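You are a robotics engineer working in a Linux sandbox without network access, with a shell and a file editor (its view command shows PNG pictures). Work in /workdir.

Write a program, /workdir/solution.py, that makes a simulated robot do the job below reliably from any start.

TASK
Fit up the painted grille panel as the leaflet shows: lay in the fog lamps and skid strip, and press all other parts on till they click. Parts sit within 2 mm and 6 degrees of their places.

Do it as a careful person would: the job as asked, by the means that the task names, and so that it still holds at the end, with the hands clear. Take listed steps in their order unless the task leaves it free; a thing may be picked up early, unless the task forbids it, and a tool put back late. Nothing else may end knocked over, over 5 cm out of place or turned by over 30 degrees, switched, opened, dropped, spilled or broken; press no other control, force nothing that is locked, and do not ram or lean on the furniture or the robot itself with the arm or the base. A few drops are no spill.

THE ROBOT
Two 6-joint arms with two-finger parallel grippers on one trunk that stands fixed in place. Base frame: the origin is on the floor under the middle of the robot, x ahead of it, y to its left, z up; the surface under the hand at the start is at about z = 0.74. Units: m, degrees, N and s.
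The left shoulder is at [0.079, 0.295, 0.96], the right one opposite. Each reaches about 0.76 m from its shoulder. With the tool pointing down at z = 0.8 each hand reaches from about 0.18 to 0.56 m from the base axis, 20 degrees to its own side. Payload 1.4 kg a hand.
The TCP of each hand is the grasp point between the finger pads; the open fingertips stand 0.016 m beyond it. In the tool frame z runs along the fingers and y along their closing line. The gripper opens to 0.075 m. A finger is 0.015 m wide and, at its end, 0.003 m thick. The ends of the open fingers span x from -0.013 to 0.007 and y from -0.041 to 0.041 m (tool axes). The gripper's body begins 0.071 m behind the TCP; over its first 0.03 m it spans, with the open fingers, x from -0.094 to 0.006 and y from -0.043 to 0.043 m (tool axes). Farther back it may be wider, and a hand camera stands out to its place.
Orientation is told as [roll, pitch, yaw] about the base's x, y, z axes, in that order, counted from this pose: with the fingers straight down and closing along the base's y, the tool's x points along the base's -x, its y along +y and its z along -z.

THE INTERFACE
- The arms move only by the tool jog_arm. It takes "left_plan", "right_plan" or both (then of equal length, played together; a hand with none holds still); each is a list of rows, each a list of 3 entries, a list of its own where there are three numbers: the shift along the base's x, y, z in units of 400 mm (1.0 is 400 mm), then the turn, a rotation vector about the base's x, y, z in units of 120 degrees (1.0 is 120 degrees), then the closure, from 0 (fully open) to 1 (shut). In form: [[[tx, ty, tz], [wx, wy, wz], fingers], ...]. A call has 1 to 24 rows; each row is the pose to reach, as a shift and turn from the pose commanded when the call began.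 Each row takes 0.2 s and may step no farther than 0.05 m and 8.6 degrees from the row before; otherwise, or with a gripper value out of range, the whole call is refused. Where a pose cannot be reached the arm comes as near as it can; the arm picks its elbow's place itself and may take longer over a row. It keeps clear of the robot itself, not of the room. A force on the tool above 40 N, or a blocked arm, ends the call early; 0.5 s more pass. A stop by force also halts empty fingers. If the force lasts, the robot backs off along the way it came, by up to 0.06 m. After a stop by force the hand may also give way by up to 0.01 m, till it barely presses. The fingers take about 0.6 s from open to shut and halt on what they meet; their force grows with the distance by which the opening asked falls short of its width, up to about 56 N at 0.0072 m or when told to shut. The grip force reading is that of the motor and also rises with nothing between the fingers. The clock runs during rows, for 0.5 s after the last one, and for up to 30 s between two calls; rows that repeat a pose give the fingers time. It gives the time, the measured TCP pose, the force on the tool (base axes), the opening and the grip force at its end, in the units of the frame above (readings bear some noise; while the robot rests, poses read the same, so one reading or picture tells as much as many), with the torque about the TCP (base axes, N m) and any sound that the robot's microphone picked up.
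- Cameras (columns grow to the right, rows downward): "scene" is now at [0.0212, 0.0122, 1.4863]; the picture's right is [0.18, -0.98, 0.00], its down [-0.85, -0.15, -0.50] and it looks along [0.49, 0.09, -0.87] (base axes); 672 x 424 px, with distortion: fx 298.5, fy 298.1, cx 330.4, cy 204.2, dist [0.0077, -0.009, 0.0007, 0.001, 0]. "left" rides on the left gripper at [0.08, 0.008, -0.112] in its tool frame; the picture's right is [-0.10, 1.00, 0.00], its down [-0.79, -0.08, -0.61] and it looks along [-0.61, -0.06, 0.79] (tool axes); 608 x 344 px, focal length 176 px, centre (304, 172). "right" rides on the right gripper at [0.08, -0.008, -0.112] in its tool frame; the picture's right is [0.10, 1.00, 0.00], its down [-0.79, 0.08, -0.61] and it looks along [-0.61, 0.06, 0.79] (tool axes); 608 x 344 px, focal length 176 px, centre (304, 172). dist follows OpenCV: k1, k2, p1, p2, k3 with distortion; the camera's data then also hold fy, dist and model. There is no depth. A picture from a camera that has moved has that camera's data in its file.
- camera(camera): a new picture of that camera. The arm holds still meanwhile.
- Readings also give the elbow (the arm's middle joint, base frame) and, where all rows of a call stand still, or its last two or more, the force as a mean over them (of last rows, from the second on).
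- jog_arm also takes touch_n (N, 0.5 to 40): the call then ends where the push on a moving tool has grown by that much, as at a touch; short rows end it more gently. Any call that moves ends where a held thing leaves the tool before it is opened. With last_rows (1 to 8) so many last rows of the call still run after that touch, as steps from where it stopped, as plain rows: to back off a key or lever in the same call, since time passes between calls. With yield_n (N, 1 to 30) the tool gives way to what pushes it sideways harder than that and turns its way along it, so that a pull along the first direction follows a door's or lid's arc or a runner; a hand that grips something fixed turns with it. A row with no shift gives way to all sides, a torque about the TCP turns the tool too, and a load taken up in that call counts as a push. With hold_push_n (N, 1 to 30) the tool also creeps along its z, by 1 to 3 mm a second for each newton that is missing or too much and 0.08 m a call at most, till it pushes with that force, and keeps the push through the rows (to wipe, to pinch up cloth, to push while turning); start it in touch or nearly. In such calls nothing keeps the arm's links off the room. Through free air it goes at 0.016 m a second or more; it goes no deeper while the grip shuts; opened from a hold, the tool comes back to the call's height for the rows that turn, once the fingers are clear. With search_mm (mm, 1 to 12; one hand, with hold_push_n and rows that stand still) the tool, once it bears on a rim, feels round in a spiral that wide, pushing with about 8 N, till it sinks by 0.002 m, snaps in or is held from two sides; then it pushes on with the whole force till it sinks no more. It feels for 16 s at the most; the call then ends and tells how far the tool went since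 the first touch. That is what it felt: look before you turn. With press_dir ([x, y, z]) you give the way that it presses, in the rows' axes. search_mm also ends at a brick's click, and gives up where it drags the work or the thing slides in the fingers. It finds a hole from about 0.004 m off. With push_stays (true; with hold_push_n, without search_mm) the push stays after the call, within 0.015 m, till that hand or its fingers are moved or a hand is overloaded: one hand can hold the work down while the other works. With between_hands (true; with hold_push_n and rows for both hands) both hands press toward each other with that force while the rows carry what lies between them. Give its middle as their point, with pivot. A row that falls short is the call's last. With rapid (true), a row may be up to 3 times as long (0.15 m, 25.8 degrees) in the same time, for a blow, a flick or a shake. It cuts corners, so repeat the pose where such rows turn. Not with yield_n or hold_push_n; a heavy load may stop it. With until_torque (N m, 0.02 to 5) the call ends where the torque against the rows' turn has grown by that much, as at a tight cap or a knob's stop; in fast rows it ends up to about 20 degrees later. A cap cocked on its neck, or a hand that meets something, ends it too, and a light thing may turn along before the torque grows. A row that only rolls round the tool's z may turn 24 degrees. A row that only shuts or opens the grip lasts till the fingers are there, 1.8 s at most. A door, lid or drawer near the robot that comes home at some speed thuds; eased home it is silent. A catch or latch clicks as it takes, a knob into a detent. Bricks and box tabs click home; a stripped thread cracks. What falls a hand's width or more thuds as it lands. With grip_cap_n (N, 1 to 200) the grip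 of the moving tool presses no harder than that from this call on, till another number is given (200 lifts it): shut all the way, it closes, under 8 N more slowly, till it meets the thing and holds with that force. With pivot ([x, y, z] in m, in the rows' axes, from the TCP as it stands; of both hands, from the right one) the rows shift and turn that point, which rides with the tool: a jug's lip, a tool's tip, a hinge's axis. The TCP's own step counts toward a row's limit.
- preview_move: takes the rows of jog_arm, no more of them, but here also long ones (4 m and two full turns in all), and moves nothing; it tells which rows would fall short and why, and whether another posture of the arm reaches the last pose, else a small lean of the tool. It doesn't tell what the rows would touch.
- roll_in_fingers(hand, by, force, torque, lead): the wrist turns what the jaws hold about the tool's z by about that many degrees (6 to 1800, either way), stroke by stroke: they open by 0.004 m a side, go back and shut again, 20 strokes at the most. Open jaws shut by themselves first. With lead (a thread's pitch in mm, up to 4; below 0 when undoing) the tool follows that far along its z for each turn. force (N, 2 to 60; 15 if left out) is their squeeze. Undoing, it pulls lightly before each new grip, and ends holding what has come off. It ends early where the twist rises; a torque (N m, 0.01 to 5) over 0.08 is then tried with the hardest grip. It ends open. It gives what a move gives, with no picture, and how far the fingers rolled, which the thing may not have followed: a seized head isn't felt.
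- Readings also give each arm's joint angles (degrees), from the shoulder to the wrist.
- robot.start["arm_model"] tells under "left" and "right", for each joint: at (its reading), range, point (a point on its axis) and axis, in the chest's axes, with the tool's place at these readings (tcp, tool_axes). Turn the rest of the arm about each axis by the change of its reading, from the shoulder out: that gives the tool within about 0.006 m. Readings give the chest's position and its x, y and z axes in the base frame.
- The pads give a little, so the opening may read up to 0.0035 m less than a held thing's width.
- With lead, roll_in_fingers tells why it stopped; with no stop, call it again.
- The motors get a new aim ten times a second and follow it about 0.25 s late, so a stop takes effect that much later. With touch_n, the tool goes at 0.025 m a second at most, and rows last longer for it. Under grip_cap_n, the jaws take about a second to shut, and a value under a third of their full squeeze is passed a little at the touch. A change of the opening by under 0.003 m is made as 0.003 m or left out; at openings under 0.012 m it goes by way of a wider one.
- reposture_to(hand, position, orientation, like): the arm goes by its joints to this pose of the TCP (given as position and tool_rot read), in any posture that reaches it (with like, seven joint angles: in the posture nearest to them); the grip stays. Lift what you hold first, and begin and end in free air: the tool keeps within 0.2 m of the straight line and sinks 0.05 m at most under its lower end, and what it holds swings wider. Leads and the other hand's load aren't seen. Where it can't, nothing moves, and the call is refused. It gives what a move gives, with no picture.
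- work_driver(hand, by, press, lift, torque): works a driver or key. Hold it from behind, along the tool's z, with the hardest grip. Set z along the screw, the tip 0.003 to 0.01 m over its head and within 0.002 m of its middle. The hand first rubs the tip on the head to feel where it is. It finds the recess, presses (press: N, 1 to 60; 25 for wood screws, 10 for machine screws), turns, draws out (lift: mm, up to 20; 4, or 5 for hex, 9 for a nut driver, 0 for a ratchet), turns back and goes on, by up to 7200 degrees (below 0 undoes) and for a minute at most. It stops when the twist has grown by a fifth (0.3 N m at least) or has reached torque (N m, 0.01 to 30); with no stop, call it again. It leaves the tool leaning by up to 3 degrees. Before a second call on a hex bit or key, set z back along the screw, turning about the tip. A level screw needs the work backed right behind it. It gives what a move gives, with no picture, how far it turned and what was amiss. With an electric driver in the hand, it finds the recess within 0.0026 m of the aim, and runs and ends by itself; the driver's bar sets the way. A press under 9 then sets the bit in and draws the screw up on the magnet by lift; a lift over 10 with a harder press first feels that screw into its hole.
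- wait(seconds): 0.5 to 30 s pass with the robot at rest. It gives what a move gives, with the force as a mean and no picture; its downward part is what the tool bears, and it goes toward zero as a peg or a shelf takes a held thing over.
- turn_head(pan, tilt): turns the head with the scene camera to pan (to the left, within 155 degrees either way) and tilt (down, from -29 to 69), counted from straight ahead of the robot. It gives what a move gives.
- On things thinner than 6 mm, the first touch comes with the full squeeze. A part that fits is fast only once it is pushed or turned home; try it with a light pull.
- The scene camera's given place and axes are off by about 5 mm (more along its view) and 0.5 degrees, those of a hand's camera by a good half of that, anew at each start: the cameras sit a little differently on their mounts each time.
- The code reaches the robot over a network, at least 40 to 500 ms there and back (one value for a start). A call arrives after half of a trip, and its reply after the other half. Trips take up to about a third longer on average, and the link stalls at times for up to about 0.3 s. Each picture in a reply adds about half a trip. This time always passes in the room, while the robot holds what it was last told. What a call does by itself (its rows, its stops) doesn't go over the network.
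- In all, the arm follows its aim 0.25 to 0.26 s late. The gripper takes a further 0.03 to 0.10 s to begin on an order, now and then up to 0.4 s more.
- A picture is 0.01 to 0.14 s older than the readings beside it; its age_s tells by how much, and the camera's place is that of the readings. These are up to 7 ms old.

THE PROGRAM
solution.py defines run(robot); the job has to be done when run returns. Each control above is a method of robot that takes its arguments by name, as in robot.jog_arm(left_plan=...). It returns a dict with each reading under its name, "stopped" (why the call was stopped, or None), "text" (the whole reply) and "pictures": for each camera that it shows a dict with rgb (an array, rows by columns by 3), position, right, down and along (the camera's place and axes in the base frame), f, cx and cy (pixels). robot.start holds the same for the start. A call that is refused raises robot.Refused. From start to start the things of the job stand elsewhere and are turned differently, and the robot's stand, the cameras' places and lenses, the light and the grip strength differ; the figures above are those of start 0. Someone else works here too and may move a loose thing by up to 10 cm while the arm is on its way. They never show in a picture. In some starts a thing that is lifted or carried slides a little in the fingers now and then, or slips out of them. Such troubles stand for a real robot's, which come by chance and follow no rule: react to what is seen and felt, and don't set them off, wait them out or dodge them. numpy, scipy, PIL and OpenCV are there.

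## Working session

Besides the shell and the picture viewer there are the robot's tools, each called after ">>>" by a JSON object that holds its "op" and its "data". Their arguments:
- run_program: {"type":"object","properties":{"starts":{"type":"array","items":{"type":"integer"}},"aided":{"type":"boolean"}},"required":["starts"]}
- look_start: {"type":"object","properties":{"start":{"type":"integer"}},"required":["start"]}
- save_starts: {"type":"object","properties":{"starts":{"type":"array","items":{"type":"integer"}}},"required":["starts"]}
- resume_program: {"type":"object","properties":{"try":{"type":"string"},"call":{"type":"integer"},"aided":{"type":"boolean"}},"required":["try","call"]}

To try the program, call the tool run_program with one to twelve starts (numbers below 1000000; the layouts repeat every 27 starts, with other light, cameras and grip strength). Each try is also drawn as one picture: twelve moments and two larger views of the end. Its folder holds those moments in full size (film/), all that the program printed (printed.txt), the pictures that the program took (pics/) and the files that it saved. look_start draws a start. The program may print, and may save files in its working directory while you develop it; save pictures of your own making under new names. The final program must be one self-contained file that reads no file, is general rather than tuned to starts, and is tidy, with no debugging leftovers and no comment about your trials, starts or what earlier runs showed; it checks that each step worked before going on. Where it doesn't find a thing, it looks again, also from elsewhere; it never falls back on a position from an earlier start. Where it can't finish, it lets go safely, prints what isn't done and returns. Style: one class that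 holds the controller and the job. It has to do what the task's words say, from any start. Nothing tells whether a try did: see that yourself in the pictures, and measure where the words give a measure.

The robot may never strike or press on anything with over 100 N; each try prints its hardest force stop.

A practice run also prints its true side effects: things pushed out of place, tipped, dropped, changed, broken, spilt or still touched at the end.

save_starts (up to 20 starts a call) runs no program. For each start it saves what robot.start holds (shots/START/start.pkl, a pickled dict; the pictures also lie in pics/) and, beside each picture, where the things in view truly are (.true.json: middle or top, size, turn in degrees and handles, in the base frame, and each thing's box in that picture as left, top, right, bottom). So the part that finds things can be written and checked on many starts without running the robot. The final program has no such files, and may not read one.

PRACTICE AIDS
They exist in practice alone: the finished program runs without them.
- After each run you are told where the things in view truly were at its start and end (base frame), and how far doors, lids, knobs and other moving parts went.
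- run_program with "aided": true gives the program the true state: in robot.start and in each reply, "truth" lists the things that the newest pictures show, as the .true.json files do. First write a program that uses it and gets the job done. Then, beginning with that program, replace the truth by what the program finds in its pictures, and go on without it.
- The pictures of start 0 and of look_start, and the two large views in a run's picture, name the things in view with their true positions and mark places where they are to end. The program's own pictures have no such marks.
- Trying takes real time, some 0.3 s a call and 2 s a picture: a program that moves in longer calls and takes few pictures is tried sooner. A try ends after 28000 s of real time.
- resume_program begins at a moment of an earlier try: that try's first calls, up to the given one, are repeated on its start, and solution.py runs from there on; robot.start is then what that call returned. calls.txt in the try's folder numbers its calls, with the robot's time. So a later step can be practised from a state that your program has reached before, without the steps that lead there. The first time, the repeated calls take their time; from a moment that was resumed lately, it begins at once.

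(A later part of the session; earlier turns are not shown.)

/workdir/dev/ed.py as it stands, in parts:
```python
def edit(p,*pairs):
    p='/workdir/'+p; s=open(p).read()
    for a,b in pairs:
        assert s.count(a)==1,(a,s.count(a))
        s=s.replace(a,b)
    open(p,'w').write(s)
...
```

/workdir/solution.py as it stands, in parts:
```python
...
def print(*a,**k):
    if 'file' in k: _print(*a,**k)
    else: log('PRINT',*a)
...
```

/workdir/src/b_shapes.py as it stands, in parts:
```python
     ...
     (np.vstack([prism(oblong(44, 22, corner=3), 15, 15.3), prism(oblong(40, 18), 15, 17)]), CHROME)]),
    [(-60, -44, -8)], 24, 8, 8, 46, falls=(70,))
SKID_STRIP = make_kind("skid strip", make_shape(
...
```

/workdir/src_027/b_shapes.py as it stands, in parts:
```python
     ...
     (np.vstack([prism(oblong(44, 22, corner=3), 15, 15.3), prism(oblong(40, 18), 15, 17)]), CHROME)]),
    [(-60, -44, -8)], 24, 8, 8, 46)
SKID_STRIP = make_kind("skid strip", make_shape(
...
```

```bash
cd /workdir && cat dev/hooks.py dev/full.py; cat dev/rs.sh; head -40 src/a_core.py
```

```text
# ---- dev hooks ----
import pickle as _pk, time as _time, re as _re, traceback as _tb
np.set_printoptions(precision=1,suppress=True,linewidth=220)
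_LOG=open('log.txt','w'); _REC=[]; _S=SimpleNamespace(n=0,clock=0,pic=None,fits=[],truth={},calls=0,t0=_time.time())
U=np.array([MM,MM,MM,DEG,DEG,DEG]); KINDS={k.name:k for k in LEAFLET}
def log(*a): print('%4d %6.1f'%(_S.calls,_S.clock),*a,file=_LOG,flush=True)
def rpy(T): return Rotation.from_matrix((T@FINGERS_DOWN)[:3,:3]).as_euler('xyz',degrees=True).round().astype(int)
def _things(r):
    t=r.get('truth') or []
    return t['things'] if isinstance(t,dict) else t
class Tap:
    def __init__(s,r): s.r=r; s.start=r.start; _S.truth=_things(r.start)
    def __getattr__(s,name):
        f=getattr(s.r,name)
        if name=='Refused': return f
        def g(**kw):
            if _time.time()-_S.t0>CAP: raise TimeoutError('cap')
            r=f(**kw); _S.calls+=1; _S.clock=r.get('clock',_S.clock); _S.last=r
            if name=='camera':
                _S.n+=1; _S.truth=_things(r); d=r['pictures'][kw['camera']]
                cv2.imwrite('i%03d.jpg'%_S.n,np.asarray(d['rgb'])[...,::-1],[cv2.IMWRITE_JPEG_QUALITY,97,cv2.IMWRITE_JPEG_SAMPLING_FACTOR,cv2.IMWRITE_JPEG_SAMPLING_FACTOR_444])
                _REC.append(dict(what='pic',n=_S.n,cam=kw['camera'],data={k:v for k,v in d.items() if k!='rgb'},truth=_S.truth,call=_S.calls))
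            else:
                extra=[l for l in r['text'].split('\n') if l.strip() and 'joints allow' not in l and not _re.match(r'(left_|right_|chest|head|clock|truth|stops so far)',l)]
                opts={k:v for k,v in kw.items() if 'plan' not in k and k!='press_dir'}; h='left' if 'left_plan' in kw else 'right'
                if extra or r.get('stopped'): log('   ',name,opts,'F',r.get(h+'_wrist_force'),'w',r.get(h+'_gripper_width'),r.get('stopped') or '',' | '.join(extra)[:400])
            return r
        return g
_trace=trace
def _name(shape):
    return next((k.name for k in LEAFLET+[BLOCK] if k.shape is shape),'panel' if shape is PANEL else 'palm' if shape is PALM else 'f1' if shape is FINGERS[1] else 'f-1' if shape is FINGERS[-1] else '?')
def trace(picture,belief,place,bodies,others):
    f=_trace(picture,belief,place,bodies,others)
    _REC.append(dict(what='fit',n=_S.n,name=_name(bodies[0][0]),T0=place(belief.mean),T=place(f.mean),bodies=[(_name(s),p) for s,p in bodies],others=[(_name(s),p) for s,p in others],share=f.share,length=f.length,surprise=f.surprise))
    log('      #%d fit %s share %.2f len %d surprise %.1f'%(_S.n,_REC[-1]['name'],f.share,f.length,f.surprise))
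    return f
def dump(): _pk.dump(_REC,open('rec.pkl','wb'))
def truth_parts(T):
    return [SimpleNamespace(kind=KINDS[t['name']],tilt=KINDS[t['name']].tilts[0],fitted=False,pose=lying(KINDS[t['name']],*t['centre'][:2],t['yaw']*DEG,KINDS[t['name']].tilts[0])) for t in T if t['name'] in KINDS]
def true_part(j,kind,c):
    L=[t for t in _S.truth if t['name']==kind.name]
    return min(L,key=lambda t:norm(t['centre']-c)) if L else None
def true_of(j,part,pose):
    c=apply(pose,part.kind.shape.centre); t=true_part(j,part.kind,c)
    if t is None or norm(t['centre']-c)>.15: return ''
    return 'true-ref %s yaw %d tilt %d'%((t['centre']-c)*1e3,t['yaw'],t['tilt'])
SHORT={k.name:n for k,n in zip(LEAFLET,['s4','s3','s2','s1','fog','ring','run','sens','tow','cam','radar','strip','rivet'])}
def brief(parts): return ' '.join('%s%s(%.2f,%.2f)%s%.1f'%(SHORT[p.kind.name],'/%d'%round(p.tilt/DEG) if p.tilt!=p.kind.tilts[0] else '',*middle(p)[:2],'w' if p.whole else 'p',p.worth) for p in parts)
def ang(T): return 'L%.0f/%.0f'%(np.arccos(min(-T[2,2],1))/DEG,np.arcsin(T[2,1])/DEG)
def wrap(j,name,before=None,after=None):
    f=getattr(j,name)
    def g(*a,**k):
        if before: before(*a,**k)
        r=f(*a,**k)
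        if after: after(r,*a,**k)
        return r
    setattr(j,name,g)
_print=print
def print(*a,**k):
    if 'file' in k: _print(*a,**k)
    else: log('PRINT',*a)
def instrument(j):
    S=_S; S.plan=None
    def state(): return dict(panel=j.panel,parts=[(p.kind.name,p.pose,f,p.tilt) for f,L in ((True,j.fitted),(False,j.loose)) for p in L])
    def sv(r):
        cnt={SHORT[k.name]:len(of_kind(j.loose+j.fitted,k))-len(k.seats) for k in LEAFLET}
        log('SURVEY #%d'%S.n,{k:v for k,v in cnt.items() if v},'extra',len(j.sightings)-len(j.loose),'block',len(j.blocks)); log('  parts',brief(j.loose))
        log('  truth',' '.join('%s(%.3f,%.3f,%.3f)t%d'%(SHORT.get(t['name']),*t['centre'],t['tilt']) for t in S.truth))
    wrap(j,'survey',after=sv)
    def nt(v,pic,hiding=()):
        log('  notice #%d'%S.n,brief([p for p in j.loose if p.eye is v.eye]),'| extra',brief([m[0] for m in others_than(j.sightings,j.loose) if m[0].eye is v.eye]))
        _REC.append(dict(what='notice',n=S.n,pose=pic.pose,hiding=[(_name(s),p) for s,p in hiding],**state()))
    wrap(j,'notice',after=nt)
    def pl(p,*a,**k):
        S.plan=p; log('PLAN',SHORT[p.part.kind.name],p.arm.name,'cost %.0f'%p.cost,'at',p.part.pose[:2,3]*1e3,rpy(p.part.pose@p.approach),'->',rpy(p.end@p.grip),'w%.0f'%(p.width/MM),'seat' if p.seat is not None else 'STOP %s'%(p.end[:2,3]*1e3),'#%d'%S.n,true_of(j,p.part,p.part.pose))
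    wrap(j,'single_out',after=pl)
    wrap(j,'sight',after=lambda r,arm,p:arm.held or log('  sight #%d'%S.n,to_vector(shift(*-PAD)@inverse(j.tool(arm))@p.pose@S.plan.approach@shift(*PAD))/U,true_of(j,p,p.pose)))
    wrap(j,'pick',after=lambda r,p:log(' picked #%d gap %.1f'%(S.n,p.arm.gap/MM),'grip',to_vector(shift(*-PAD)@j.in_hand(p.arm)@p.grip@shift(*PAD))/U,true_of(j,p.part,p.arm.taken_from)))
    wrap(j,'check_grip',after=lambda r,arm,*a:log('  #%d at'%S.n,to_vector(inverse(S.plan.end)@j.part_pose(arm))/U,'Fz %.0f'%arm.force[2],true_of(j,arm.held,S.plan.end)))
    _steer=j.steer
    def stw(arm,w,sp):
        q0=arm.joints.copy(); c0=backward(inverse(SHOULDER[arm.name])@arm.command); r=_steer(arm,w,sp)
        _REC.append(dict(what='steer',arm=arm.name,call=S.calls,n=S.n,q0=q0,c0=c0,w=np.float32(w),c=backward(inverse(SHOULDER[arm.name])@arm.command),q=arm.joints.copy(),F=arm.force,held=bool(arm.held),by=[f.name for f in _tb.extract_stack()[-5:-1]])); return r
    j.steer=stw
    _jog=j.jog; S.F=[]
    def jg(arm,*a): _jog(arm,*a); S.F.append(round(float(norm(arm.force))))
    j.jog=jg
    wrap(j,'press',before=lambda arm:S.F.clear(),after=lambda r,arm:log('  press',SHORT[j.fitted[-1].kind.name],arm.name,ang(j.tool(arm)),S.F,'NOCLICK' if j.click_due() else 'ok'))
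    wrap(j,'insert',after=lambda r,p:(log(' inserted',SHORT[p.part.kind.name]),dump()))
    wrap(j,'touch_down',after=lambda r,arm,t:setattr(S,'tz',(lowest(j.tool(arm),fingertips(arm.gap))-TABLE_Z)/MM))
    wrap(j,'feel_table',after=lambda r,arm,t:log('  felt %.1f'%S.tz,r))
    wrap(j,'take_back',after=lambda r,p:log('TAKEBACK gap %.1f'%(p.arm.gap/MM)))
    wrap(j,'look_for',before=lambda k:log('LOOKROUND',k.name))
def run(robot):
    j=GrilleFitter(Tap(robot)); instrument(j)
    try: body(j)
    except TimeoutError: log('CAP')
    except Exception: log(_tb.format_exc()); _print(_tb.format_exc()[-500:])
    log('END fitted %d clicks %d fails %d real %.0f cpu %.0f'%(len(j.fitted),j.clicks,len(j.failures),_time.time()-_S.t0,_time.process_time())); dump()
CAP=4000
def body(j): j.run(); j.take_picture('scene')
#!/bin/sh
# usage: rs.sh runfolder -> only troubles, with the plan they belong to
/workdir/dev/rd.sh $1 | sed -E 's/Trouble: //; s/stopped in row [0-9]+ \((left|right) hand\): //; s/the (left|right) arm was held up //; s/\(the readings.*//' | awk '/PLAN/{p=$0; sub(/^ *[0-9]+ [0-9.]+ PLAN /,"",p); sub(/ true-ref.*/,"",p)} /picked|inserted| press |LOOKROUND|SURVEY| sight /{s=$3" "$4} /PLAN/{s="plan"} /#[0-9]+ at /{s="at "$3} /PRINT/{sub(/PRINT /,""); print $0" <"s"> "p; p=""} /LOOKROUND|END|Error|pop|thud/{print}' | cut -c1-210
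"""Fits up the grille panel: finds each part, takes it, sets it in its place and presses it home."""
import re
from copy import deepcopy
from types import SimpleNamespace

import cv2
import numpy as np
from scipy.optimize import linear_sum_assignment
from scipy.spatial import ConvexHull
from scipy.spatial.transform import Rotation

MM = 0.001
DEG = np.pi / 180
TABLE_Z = 0.74
PANEL_Z = 0.774


# Poses are 4 x 4 matrices; most helpers also take stacks of them.

def shift(x=0.0, y=0.0, z=0.0):
    offset = np.stack(np.broadcast_arrays(x, y, z), -1)
    pose = np.tile(np.eye(4), offset.shape[:-1] + (1, 1))
    pose[..., :3, 3] = offset
    return pose


def turn(axis, angle):
    i, j = {"x": (1, 2), "y": (2, 0), "z": (0, 1)}[axis]
    pose = np.tile(np.eye(4), np.shape(angle) + (1, 1))
    pose[..., i, i] = pose[..., j, j] = np.cos(angle)
    pose[..., j, i] = np.sin(angle)
    pose[..., i, j] = -np.sin(angle)
    return pose


def to_pose(vector):
    """Pose from a shift and a rotation vector."""
    vector = np.asarray(vector, float)
    pose = shift(vector[..., 0], vector[..., 1], vector[..., 2])
    pose[..., :3, :3] = Rotation.from_rotvec(vector[..., 3:]).as_matrix()
```

```bash
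cd /workdir && cp -r src src_028b && python3 - <<'E'
exec(open('/workdir/dev/ed.py').read())
edit('src/b_shapes.py',("[(-60, -44, -8)], 24, 8, 8, 46, falls=(70,))","[(-60, -44, -8)], 24, 8, 8, 46)"))
E
dev/build.sh && tail -8 solution.py && python3 -c "
import solution; print('ok')" && cat src/d_plan.py
```

```text
1721 solution.py
            self.persist(self.park, arm)


def run(robot):
    try:
        GrilleFitter(robot).run()
    except RuntimeError:
        print("Not done: the hands couldn't be taken clear.")
ok


# Planning. The room is a map of heights; a plan is one carry, with one hand and one grip.

MAP_CELL, MAP_CORNER, MAP_SIZE = 1.5 * MM, np.array([0.0, -0.9]), (700, 1200)
MAP_POINTS = np.dstack([*(np.indices(MAP_SIZE).T * MAP_CELL + MAP_CORNER).T, np.full(MAP_SIZE, TABLE_Z)])
PLATFORM = make_shape([], [(prism(oblong(344, 896), 800, 875), BLACK)])
PLATFORM_LOW, PLATFORM_HIGH = np.array([-1, -0.44, 0.8]), np.array([0.166, 0.44, 0.875])
FINGER_LENGTH = FINGER_SECTIONS[0][0] * MM
PAD = np.array([0.5, 0, 13]) * MM
PADS_DOWN = FINGERS_DOWN @ shift(*-PAD)
WIDEST, LONGEST_REACH = 0.075, 0.76
HEADROOM = 4 * MM  # that the gripper's body keeps over everything but the bare table
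STOPOVER_COST = 25


def finger_points(gap):
    """Points on the outside of both fingers, in the tool's frame."""
    sections = np.array(FINGER_SECTIONS)[::-1]
    levels = [16.9, 12, 5, -3, -11, -20, -32, -46, -66]
    back, front, inner, outer = (np.interp(levels, sections[:, 0], column) for column in sections.T[1:])
    around = [(front, inner), (front, outer), ((front + back) / 2, 0.8 * outer), (back, inner + 2.5)]
    half = min(gap, WIDEST) / 2 / MM
    return np.vstack([np.column_stack([x, side * (y + half), levels]) for side in (1, -1) for x, y in around]) * MM


def fingertips(gap):
    return finger_points(gap)[::9]


def hand_points():
    """Points on the gripper's body, the wrist and the hand camera, in the tool's frame."""
    profile = [(6, -101), (6, -71), (-25, -71), (-55, -71), (-84, -44), (-100, -56), (-110, -72), (-104, -101)]
    body = [(x, y, z) for x, z in profile for y in np.linspace(-43, 43, 5)]
    wrist = prism(circle(70, -44)[::3], -135, -175)
    camera = prism([(x, y) for x in (-13, 0, 13) for y in (-16, 0, 16)], -22, 0)
    return np.vstack([body, wrist, apply(shift(80, 0, -112) @ turn("y", -38 * DEG), camera)]) * MM


HAND_POINTS = hand_points()
SIGHT_LINE = np.linspace([0.08, 0, -0.112], PAD, 13)[:-1]


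def whole_hand(gap):
    return np.vstack([finger_points(gap), HAND_POINTS])


def backed_off(tool, height):
    """A tool pose raised in the plane of its fingers, so that slanting ones pass what lies beside them."""
    up = [0, 0, 1] - tool[2, 1] * tool[:3, 1]
    return shift(*up * height / up[2]) @ tool


def platform_gap(points):
    return np.maximum(points - PLATFORM_HIGH, PLATFORM_LOW - points).max(-1).min(-1)


def map_cells(points):
    cells = np.clip((points[..., :2] - MAP_CORNER) / MAP_CELL + 0.5, 0, np.subtract(MAP_SIZE, 1)).astype(np.int32)
    return cells[..., 0], cells[..., 1]


def grown(mask, radius):
    return cv2.distanceTransform(np.uint8(~mask), cv2.DIST_L2, 3) * MAP_CELL <= radius


def make_room(bodies, ground, table, failures):
    """The heights of some bodies (fine), the same with the table and a margin (coarse), and the poses that failed."""
    heights = ground.copy()
    solids = [apply(pose, solid) for shape, pose in bodies for solid in shape.solids]
    for solid in sorted(solids, key=lambda corners: corners[:, 2].max()):
        cv2.fillConvexPoly(heights, cv2.convexHull(np.column_stack(map_cells(solid)[::-1])), solid[:, 2].max())
    coarse = np.maximum(cv2.dilate(heights, np.ones((17, 17), np.uint8)), TABLE_Z - HEADROOM)
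    return SimpleNamespace(fine=heights, coarse=coarse, table=table, failures=failures, random=np.random.default_rng(len(failures)))


def clearance(heights, points):
    return (points[..., 2] - heights[map_cells(points)]).min(-1)


def lowest(pose, points):
    return apply(pose, points)[..., 2].min(-1)


def heading(vectors):
    return np.arctan2(vectors[..., 1], vectors[..., 0])


def reach_to(points):
    return np.min([norm(points[..., :2] - shoulder[:2, 3]) for shoulder in SHOULDER.values()], 0)


def lying(kind, x, y, yaw, tilt):
    """Pose of a part on the table, with its middle over x and y."""
    rest = turn("x", tilt) @ shift(z=-kind.height / 2)
    return shift(x, y, TABLE_Z - lowest(rest, kind.shape.corners)) @ turn("z", yaw) @ rest


def pose_costs(arm, room, tools, widths):
    """How awkward it is to bring the tool down into each of these poses; infinite where it cannot be done."""
    costs, widths = np.full(len(tools), np.inf), np.broadcast_to(widths, len(tools))
    chosen = np.flatnonzero(tools[:, 2, 2] < -0.45)
    for rise in (0.04, -0.012, 0):
        joints = joints_for(arm, shift(z=rise) @ tools[chosen])
        slack = np.minimum(joints - JOINT_LOW, JOINT_HIGH - joints) / DEG
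        chosen, joints, slack = (values[slack.min(1) > 3] for values in (chosen, joints, slack))
    tools, read = tools[chosen], SHOULDER[arm.name] @ forward(joints)
    lean = np.arccos(np.minimum(-tools[:, 2, 2], 1)) / DEG
    cost = (lean / 15) ** 2 + np.maximum(lean - 38, 0) + 120 * np.abs(tools[:, 2, 1])
    cost += (np.maximum(60 - joints[:, 2] / DEG, 0) / 7) ** 2 + 0.5 * np.maximum(10 - slack.min(1), 0)
    headroom = clearance(room.coarse, apply(tools, HAND_POINTS)) / MM
    cost += np.where(headroom < HEADROOM / MM, np.inf, np.maximum(15 - headroom, 0))
    cost += 12 * (clearance(room.fine, apply(tools, SIGHT_LINE)) < 3 * MM)
    for width in np.unique(widths[chosen]):
        same = widths[chosen] == width
        points = np.vstack([whole_hand(width + 8 * MM), SIGHT_LINE])
        gap = np.minimum(platform_gap(apply(tools[same], points)) + 3 * MM, platform_gap(apply(read[same], points))) / MM
        cost[same] += np.where(gap < 2, np.inf, 1.5 * np.maximum(30 - gap, 0))
        for spare, penalty in ((2, 150), (7, 30), (13, 10), (22, 3)):
            points = apply(tools[same], finger_points(width + spare * MM))
            cost[same] += penalty * (clearance(room.fine, points) < 0.5 * MM)
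        cost[same] += np.where(lowest(tools[same], fingertips(width)) < TABLE_Z + 0.5 * MM, np.inf, 0)
    for name, failed in room.failures:
        alike = np.exp(-(norm((tools - failed)[:, :3, 0]) / 0.4) ** 2) * (norm((tools - failed)[:, :2, 3]) < 0.025)
        cost += 30 * (name == arm.name) * alike
    costs[chosen] = cost
    return costs


def best_pose(arms, costs, tools):
    """The hand and the pose of least cost, from a row of costs for each arm."""
    hand, index = np.unravel_index(np.argmin(costs), np.shape(costs))
    if np.isinf(costs[hand][index]):
        raise RuntimeError("neither hand can get there")
    return arms[hand], tools[index]


def plan_view(arms, room, spots, weights):
    """The hand and its pose whose camera shows the most of some spots on the table, from near and steeply above."""
    count, uniform = 1500, room.random.uniform
    tools = turn("z", uniform(-3, 3, count)) @ turn("y", uniform(-0.6, 0.3, count)) @ turn("x", uniform(-0.8, 0.8, count) ** 3)
    tools = tools @ FINGERS_DOWN
    rays = unit(np.column_stack([uniform(-0.7, 0.7, count), uniform(-0.8, -0.3, count), np.ones(count)]))
    ahead = (tools @ arms[0].mount @ shift(*rays.T * uniform(0.15, 0.3, count)))[:, :3, 3]
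    tools = shift(*(room.random.choice(spots, count, p=weights / weights.sum()) - ahead).T) @ tools
    tools = tools[clearance(np.maximum(room.coarse, PANEL_Z), apply(tools, finger_points(WIDEST))) > 0.02]
    costs = np.array([pose_costs(arm, room, tools, arm.gap) + 30 * arm.parked for arm in arms])
    for hand, index in np.argwhere(np.isfinite(costs)):
        camera = tools[index] @ arms[hand].mount
        across, down, depth = apply(inverse(camera), spots).T
        lines = camera[:3, 3] - spots
        between = spots[:, None] + lines[:, None] * np.linspace(0.15, 0.9, 12)[:, None] ** 2
        shown = (np.abs(across) < 1.4 * depth) & (down > -0.9 * depth) & (down < -0.2 * depth)
        shown &= (clearance(room.fine, between) > 0) & (platform_gap(between) > 0.01)
        worth = np.clip(3 * unit(lines)[:, 2] - 1.7, 0, 1) * np.sqrt(0.17 / np.maximum(depth, 0.17))
        costs[hand, index] -= 300 * np.average(shown * worth, weights=weights)
    return best_pose(arms, costs, tools)


def plan_press(arms, room, part, opening):
    """The hand and its pose whose fingertips bear best on a part in its seat."""
    kind = part.kind
    hands = (turn("z", np.arange(0, 360, 15) * DEG)[:, None] @ turn("y", np.arange(-48, 13, 3) * DEG)).reshape(-1, 4, 4)
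    hands = hands @ FINGERS_DOWN
    hands = hands @ shift(np.clip(hands[:, 2, 0] / 0.1, -1, 1) * 5 * MM, 0, -FINGER_LENGTH)
    tools = (part.pose @ shift(kind.spots, 0, kind.height)[:, None] @ hands).reshape(-1, 4, 4)
    costs = []
    for arm in arms:
        softness = np.square(yielding(joints_for(arm, tools))[:, 2]) @ STIFFNESS / MM
        costs.append(pose_costs(arm, room, shift(z=5 * MM) @ tools, opening) + 3 * arm.parked
                     + 8 * np.maximum(softness - 5, 0) + np.repeat(np.abs(kind.spots) / 0.018, len(hands)) ** 3)
    return best_pose(arms, costs, tools)


def flat_grips(kind, tilt):
    """Tool poses in the part's frame, with the width between the jaws and a cost for each."""
    grips = []
    for across, width, cost in ((shift(), kind.width, 0), (turn("z", 90 * DEG), kind.length, 25 * (kind.length > 0.06)),
                                (turn("x", 90 * DEG), kind.height, 15), (turn("x", -90 * DEG), kind.height, 15)):
        for from_end in (0.025, 0.055, 0.085) if kind in SLATS else (kind.length / 2,):
            along = min(from_end - kind.length / 2, 0)
            for pitch in np.arange(-180, 180, 4) * DEG if 0 < width < WIDEST else ():
                hand = across @ turn("y", pitch) @ PADS_DOWN
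                level = kind.sunk + 2.5 * MM - lowest(hand, fingertips(0))
                if across[2, 2] < 0.5:
                    level = kind.height / 2
                elif tilt or abs(pitch) > 45 * DEG:
                    level = kind.sunk + min(5 * MM, 0.35 * (kind.height - kind.sunk))
                if tilt or hand[2, 2] < -0.45 and across[2, 2] > 0.5:
                    grips.append((shift(along, 0, level) @ hand, width, cost + (along / 0.03) ** 2))
    return [np.array(column) for column in zip(*grips)]


def leaning_hands(room, part, count):
    """Tool poses about the pads that mostly lean away from a shoulder, toward a part."""
    uniform = room.random.uniform
    bearings = room.random.choice([heading((part.pose - shoulder)[:, 3]) for shoulder in SHOULDER.values()], count)
    leans = uniform(max(4.7 * (reach_to(middle(part)) - part.kind.length / 2 - 0.58), -0.5), 1.05, count)
    rolls = uniform(-2.1, 2.1, count)
    return turn("z", bearings + uniform(-1.2, 1.2, count) ** 3) @ turn("y", -leans) @ turn("z", rolls) @ PADS_DOWN


def skew_grips(arms, room, part):
    """Grips that take a part by its edges. They only serve to fetch it from where no flat grip reaches."""
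    kind, uniform, count = part.kind, room.random.uniform, 50000
    hands = leaning_hands(room, part, count)
    facing, slant = heading(hands[..., 1]) - 90 * DEG, np.arcsin(np.abs(hands[:, 2, 1]))
    twist = ((facing - heading(part.pose[:, 0]) + 45 * DEG) % (90 * DEG) - 45 * DEG) * bool(kind.length or part.tilt)
    sides = turn("z", facing - twist)
    if kind.length > 0.1:
        hands, twist = turn("z", -twist) @ hands, 0
    x, y, z = apply(inverse(sides) @ part.pose, kind.shape.corners[ConvexHull(kind.shape.corners).vertices]).T
    walls = [y < y.min(0) + 1.6 * MM, y > y.max(0) - 1.6 * MM]
    foot, top = np.where(walls, z, 1).min(1).max(0), np.where(walls, z, 0).max(1).min(0)
    breadth = np.ptp(y, axis=0)
    widths = (breadth / np.cos(slant) + np.ptp(x, axis=0) * np.abs(twist) / 2).round(3)
    # The upper fingertip has to get below the top edge while the lower one stays above the table.
    tips = lowest(hands, fingertips(0))
    highest = top - breadth / 2 * np.tan(slant) - tips - 4 * MM
    level = np.maximum(np.minimum(highest - 3 * MM, (foot + top) / 2), TABLE_Z + 0.5 * MM - tips + (widths / 2 + 3 * MM) * np.sin(slant))
    level += np.maximum(highest - level, 0) * uniform(0, 1, count)
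    leeway = np.maximum(np.ptp(x, axis=0) / 2 - 0.01, 0) * bool(kind.length)
    along = uniform(-1, 1, count) * (leeway + 0.01)
    tools = sides @ shift(np.average(x, 0, walls[0]) + along, y.min(0) + breadth / 2, level) @ inverse(sides) @ hands
    extra = 40 + (twist * max(kind.length, 0.03) / (2.5 * MM)) ** 2 + (along / 0.03) ** 2
    extra += (np.maximum(np.abs(along) - leeway, 0) / (1.3 * MM)) ** 2
    extra += np.where(widths > WIDEST - 8 * MM, np.inf, 2 * np.maximum((level - highest) / MM + 3.5, 0) ** 2)
    chosen = np.flatnonzero(extra < 400)
    costs = extra[chosen] + np.min([pose_costs(arm, room, tools[chosen], widths[chosen]) for arm in arms], 0)
    return [column[chosen[np.argsort(costs)[:10]]] for column in (inverse(part.pose) @ tools, widths, extra)]


def grip_costs(arms, room, grips, widths, poses, slant):
    """For each row of like poses of a part, each arm and each grip: the least cost, and the pose that has it.

    slant: how far the closing line of each grip may be from level, as a sine.
    """
    tools = poses[:, :, None] @ grips
    usable = np.abs(tools[..., 2, 1]) < slant
    costs = np.full((len(arms), *usable.shape), np.inf)
    costs[:, usable] = [pose_costs(arm, room, tools[usable], np.broadcast_to(widths, usable.shape)[usable]) for arm in arms]
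    costs = costs.swapaxes(0, 1)
    return costs.min(2), poses[np.arange(len(poses))[:, None, None], costs.argmin(2)]


def trouble_to_grip(arms, room, part, poses):
    """How awkward the best flat grip on a part is, for each of some poses of it."""
    costs = grip_costs(arms, room, *flat_grips(part.kind, part.tilt)[:2], poses[:, None] @ part.kind.turns, 0.05)[0]
    return np.minimum(costs.min((1, 2)), 200) + 1000 * np.maximum(reach_to(poses[:, :3, 3]) - 0.62, 0)


def plan_shove(arms, room, part):
    """A hand and the poses of its shut fingers that slide a part to where it is easier to grip, if there are any.

    A ring is hooked from inside. A long part is pushed by its end, at a slant that takes this end into the open.
    """
    kind, uniform, count, long = part.kind, room.random.uniform, 40000, part.kind.length > 0.1
    bearings = heading(part.pose[:, 0]) + np.arange(120) * (180 if long else 3) * DEG
    ways = turn("z", bearings + long * uniform(-0.38, 0.38, 120))[:, :3, 0] * np.resize([0.018, 0.04, 0.07], (120, 1))
    swept = apply(part.pose, kind.shape.points) + np.multiply.outer(np.linspace(0.2, 1, 5), ways)[:, :, None]
    trouble = trouble_to_grip(arms, room, part, shift(*np.vstack([ways, np.zeros(3)]).T) @ part.pose)
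    gains = trouble[-1] - trouble[:-1] - 3000 * ((room.fine > 0) | ~room.table)[map_cells(swept)].mean((0, 2))
    if gains.max() <= 10:
        return None
    picks = room.random.choice(np.flatnonzero(gains > 10), count)
    aims, corners = turn("z", bearings)[:, :3, 0], apply(part.pose, kind.shape.corners)
    backs = np.full(len(aims), -0.023) if kind is LAMP_RING else ((middle(part) - corners) @ aims.T).max(0)
    gaps, levels = uniform(0.011, 0.022, count), uniform(TABLE_Z + 6 * MM, corners[:, 2].max() - 3 * MM, count)
    places = middle(part) - aims[picks] * (backs[picks] + gaps)[:, None]
    starts = shift(*places.T[:2], levels) @ leaning_hands(room, part, count)
    touches = shift(*aims[picks].T * (gaps - 5 * MM)) @ starts
    routes = np.stack([starts, touches, shift(*ways[picks].T) @ touches], 1)
    # The fingers push best with their flat front, and low down.
    extra = (60 if long else 8) * norm(starts[:, :3, 0] - aims[picks]) + (2 * (levels - TABLE_Z) + gaps) / MM - gains[picks]
    costs = extra + np.array([sum(pose_costs(arm, room, routes[:, k], 0.0) for k in (0, 2)) / 5 for arm in arms])
    around = make_room(bodies_of([part]), room.fine, room.table, []).fine
    for index in np.argsort(costs.min(0))[:np.isfinite(costs.min(0)).sum()]:
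        fingers = apply(routes[index], finger_points(3 * MM))
        if min(clearance(around, fingers[0]), *clearance(room.fine, fingers)) > 0:
            return arms[costs[:, index].argmin()], routes[index]
    return None


def free_places(room, kind, tilt):
    """Some poses in which a part can be put down in between."""
    random = room.random
    poses = lying(kind, random.uniform(0.23, 0.62, 4000), random.normal(0, 0.28, 4000), random.uniform(0, 7, 4000), tilt)
    free = room.table & ~grown(room.fine > 0, 0.025)
    return poses[free[map_cells(apply(poses, kind.shape.points[::5]))].all(1)][:80]


def plan_carry(arms, room, part, seat, stopover=None):
    """The first carry of the easiest way to bring a part to a seat.

    stopover: whether the part is put down on the way; if this is left out, it is where that helps.
    A part that has been knocked over is first put down the right way up.
    """
    kind, fallen = part.kind, bool(part.fallen and part.tilt)
    leans = shift(z=-lowest(kind.leans, kind.shape.corners)) @ kind.leans
    lift = shift(z=(5 if part.tilt else 3) * MM)
    grips, widths, extra = flat_grips(kind, part.tilt)
    seating, seated = grip_costs(arms, room, grips, widths, lift @ seat @ (kind.turns[:, None] @ leans).reshape(1, -1, 4, 4), 1)
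    seating += 250 * np.maximum(0.3 - (seated @ grips)[..., 2, :3] @ unit(SIGHT_LINE[0] - PAD), 0)  # the panel seen edge-on
    costs, poses = grip_costs(arms, room, grips, widths, part.pose @ kind.turns[None], 0.05)
    totals, ends = costs + extra + seating, inverse(lift) @ seated
    if fallen or stopover or stopover is None and totals.min() > min(STOPOVER_COST + (seating + extra).min() + costs.min(), 80):
        flat = len(grips)
        if (costs + extra).min() > 50:
            grips, widths, extra = map(np.concatenate, zip((grips, widths, extra), skew_grips(arms, room, part)))
        places = np.vstack([[part.pose], *(free_places(room, kind, tilt) for tilt in [part.tilt, *kind.tilts[:fallen]])])
        costs, poses = grip_costs(arms, room, grips, widths, places[:, None] @ kind.turns, 0.05 + (np.arange(len(grips)) >= flat))
        detour = STOPOVER_COST + 15 * (norm((places - seat)[:, :2, 3]) + norm((places - part.pose)[:, :2, 3]))
        detour += 100 * fallen * np.isclose(places[:, 2, 2], part.pose[2, 2])
        # What it costs to end a carry at the seat (row 0) or at a place, with all that is still to do from there.
        onward, ends = np.full(costs.shape, np.inf), poses.copy()
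        onward[:1, :, :flat], ends[:1, :, :flat] = seating, inverse(lift) @ seated
        for _ in range(2):
            onward[1:] = (costs + (detour + (costs + extra + onward.min(0)).min((1, 2)))[:, None, None])[1:]
        totals = costs[0] + extra + onward
        totals[0] += 500 if fallen or stopover else 0
    goal, hand, grip = np.unravel_index(totals.argmin(), totals.shape)
    return SimpleNamespace(cost=totals.min(), reach=costs[0].min(), arm=arms[hand], part=part, grip=grips[grip],
                           width=widths[grip], approach=inverse(part.pose) @ poses[0, hand, grip] @ grips[grip],
                           end=ends[goal, hand, grip], seat=None if goal else seat)
```

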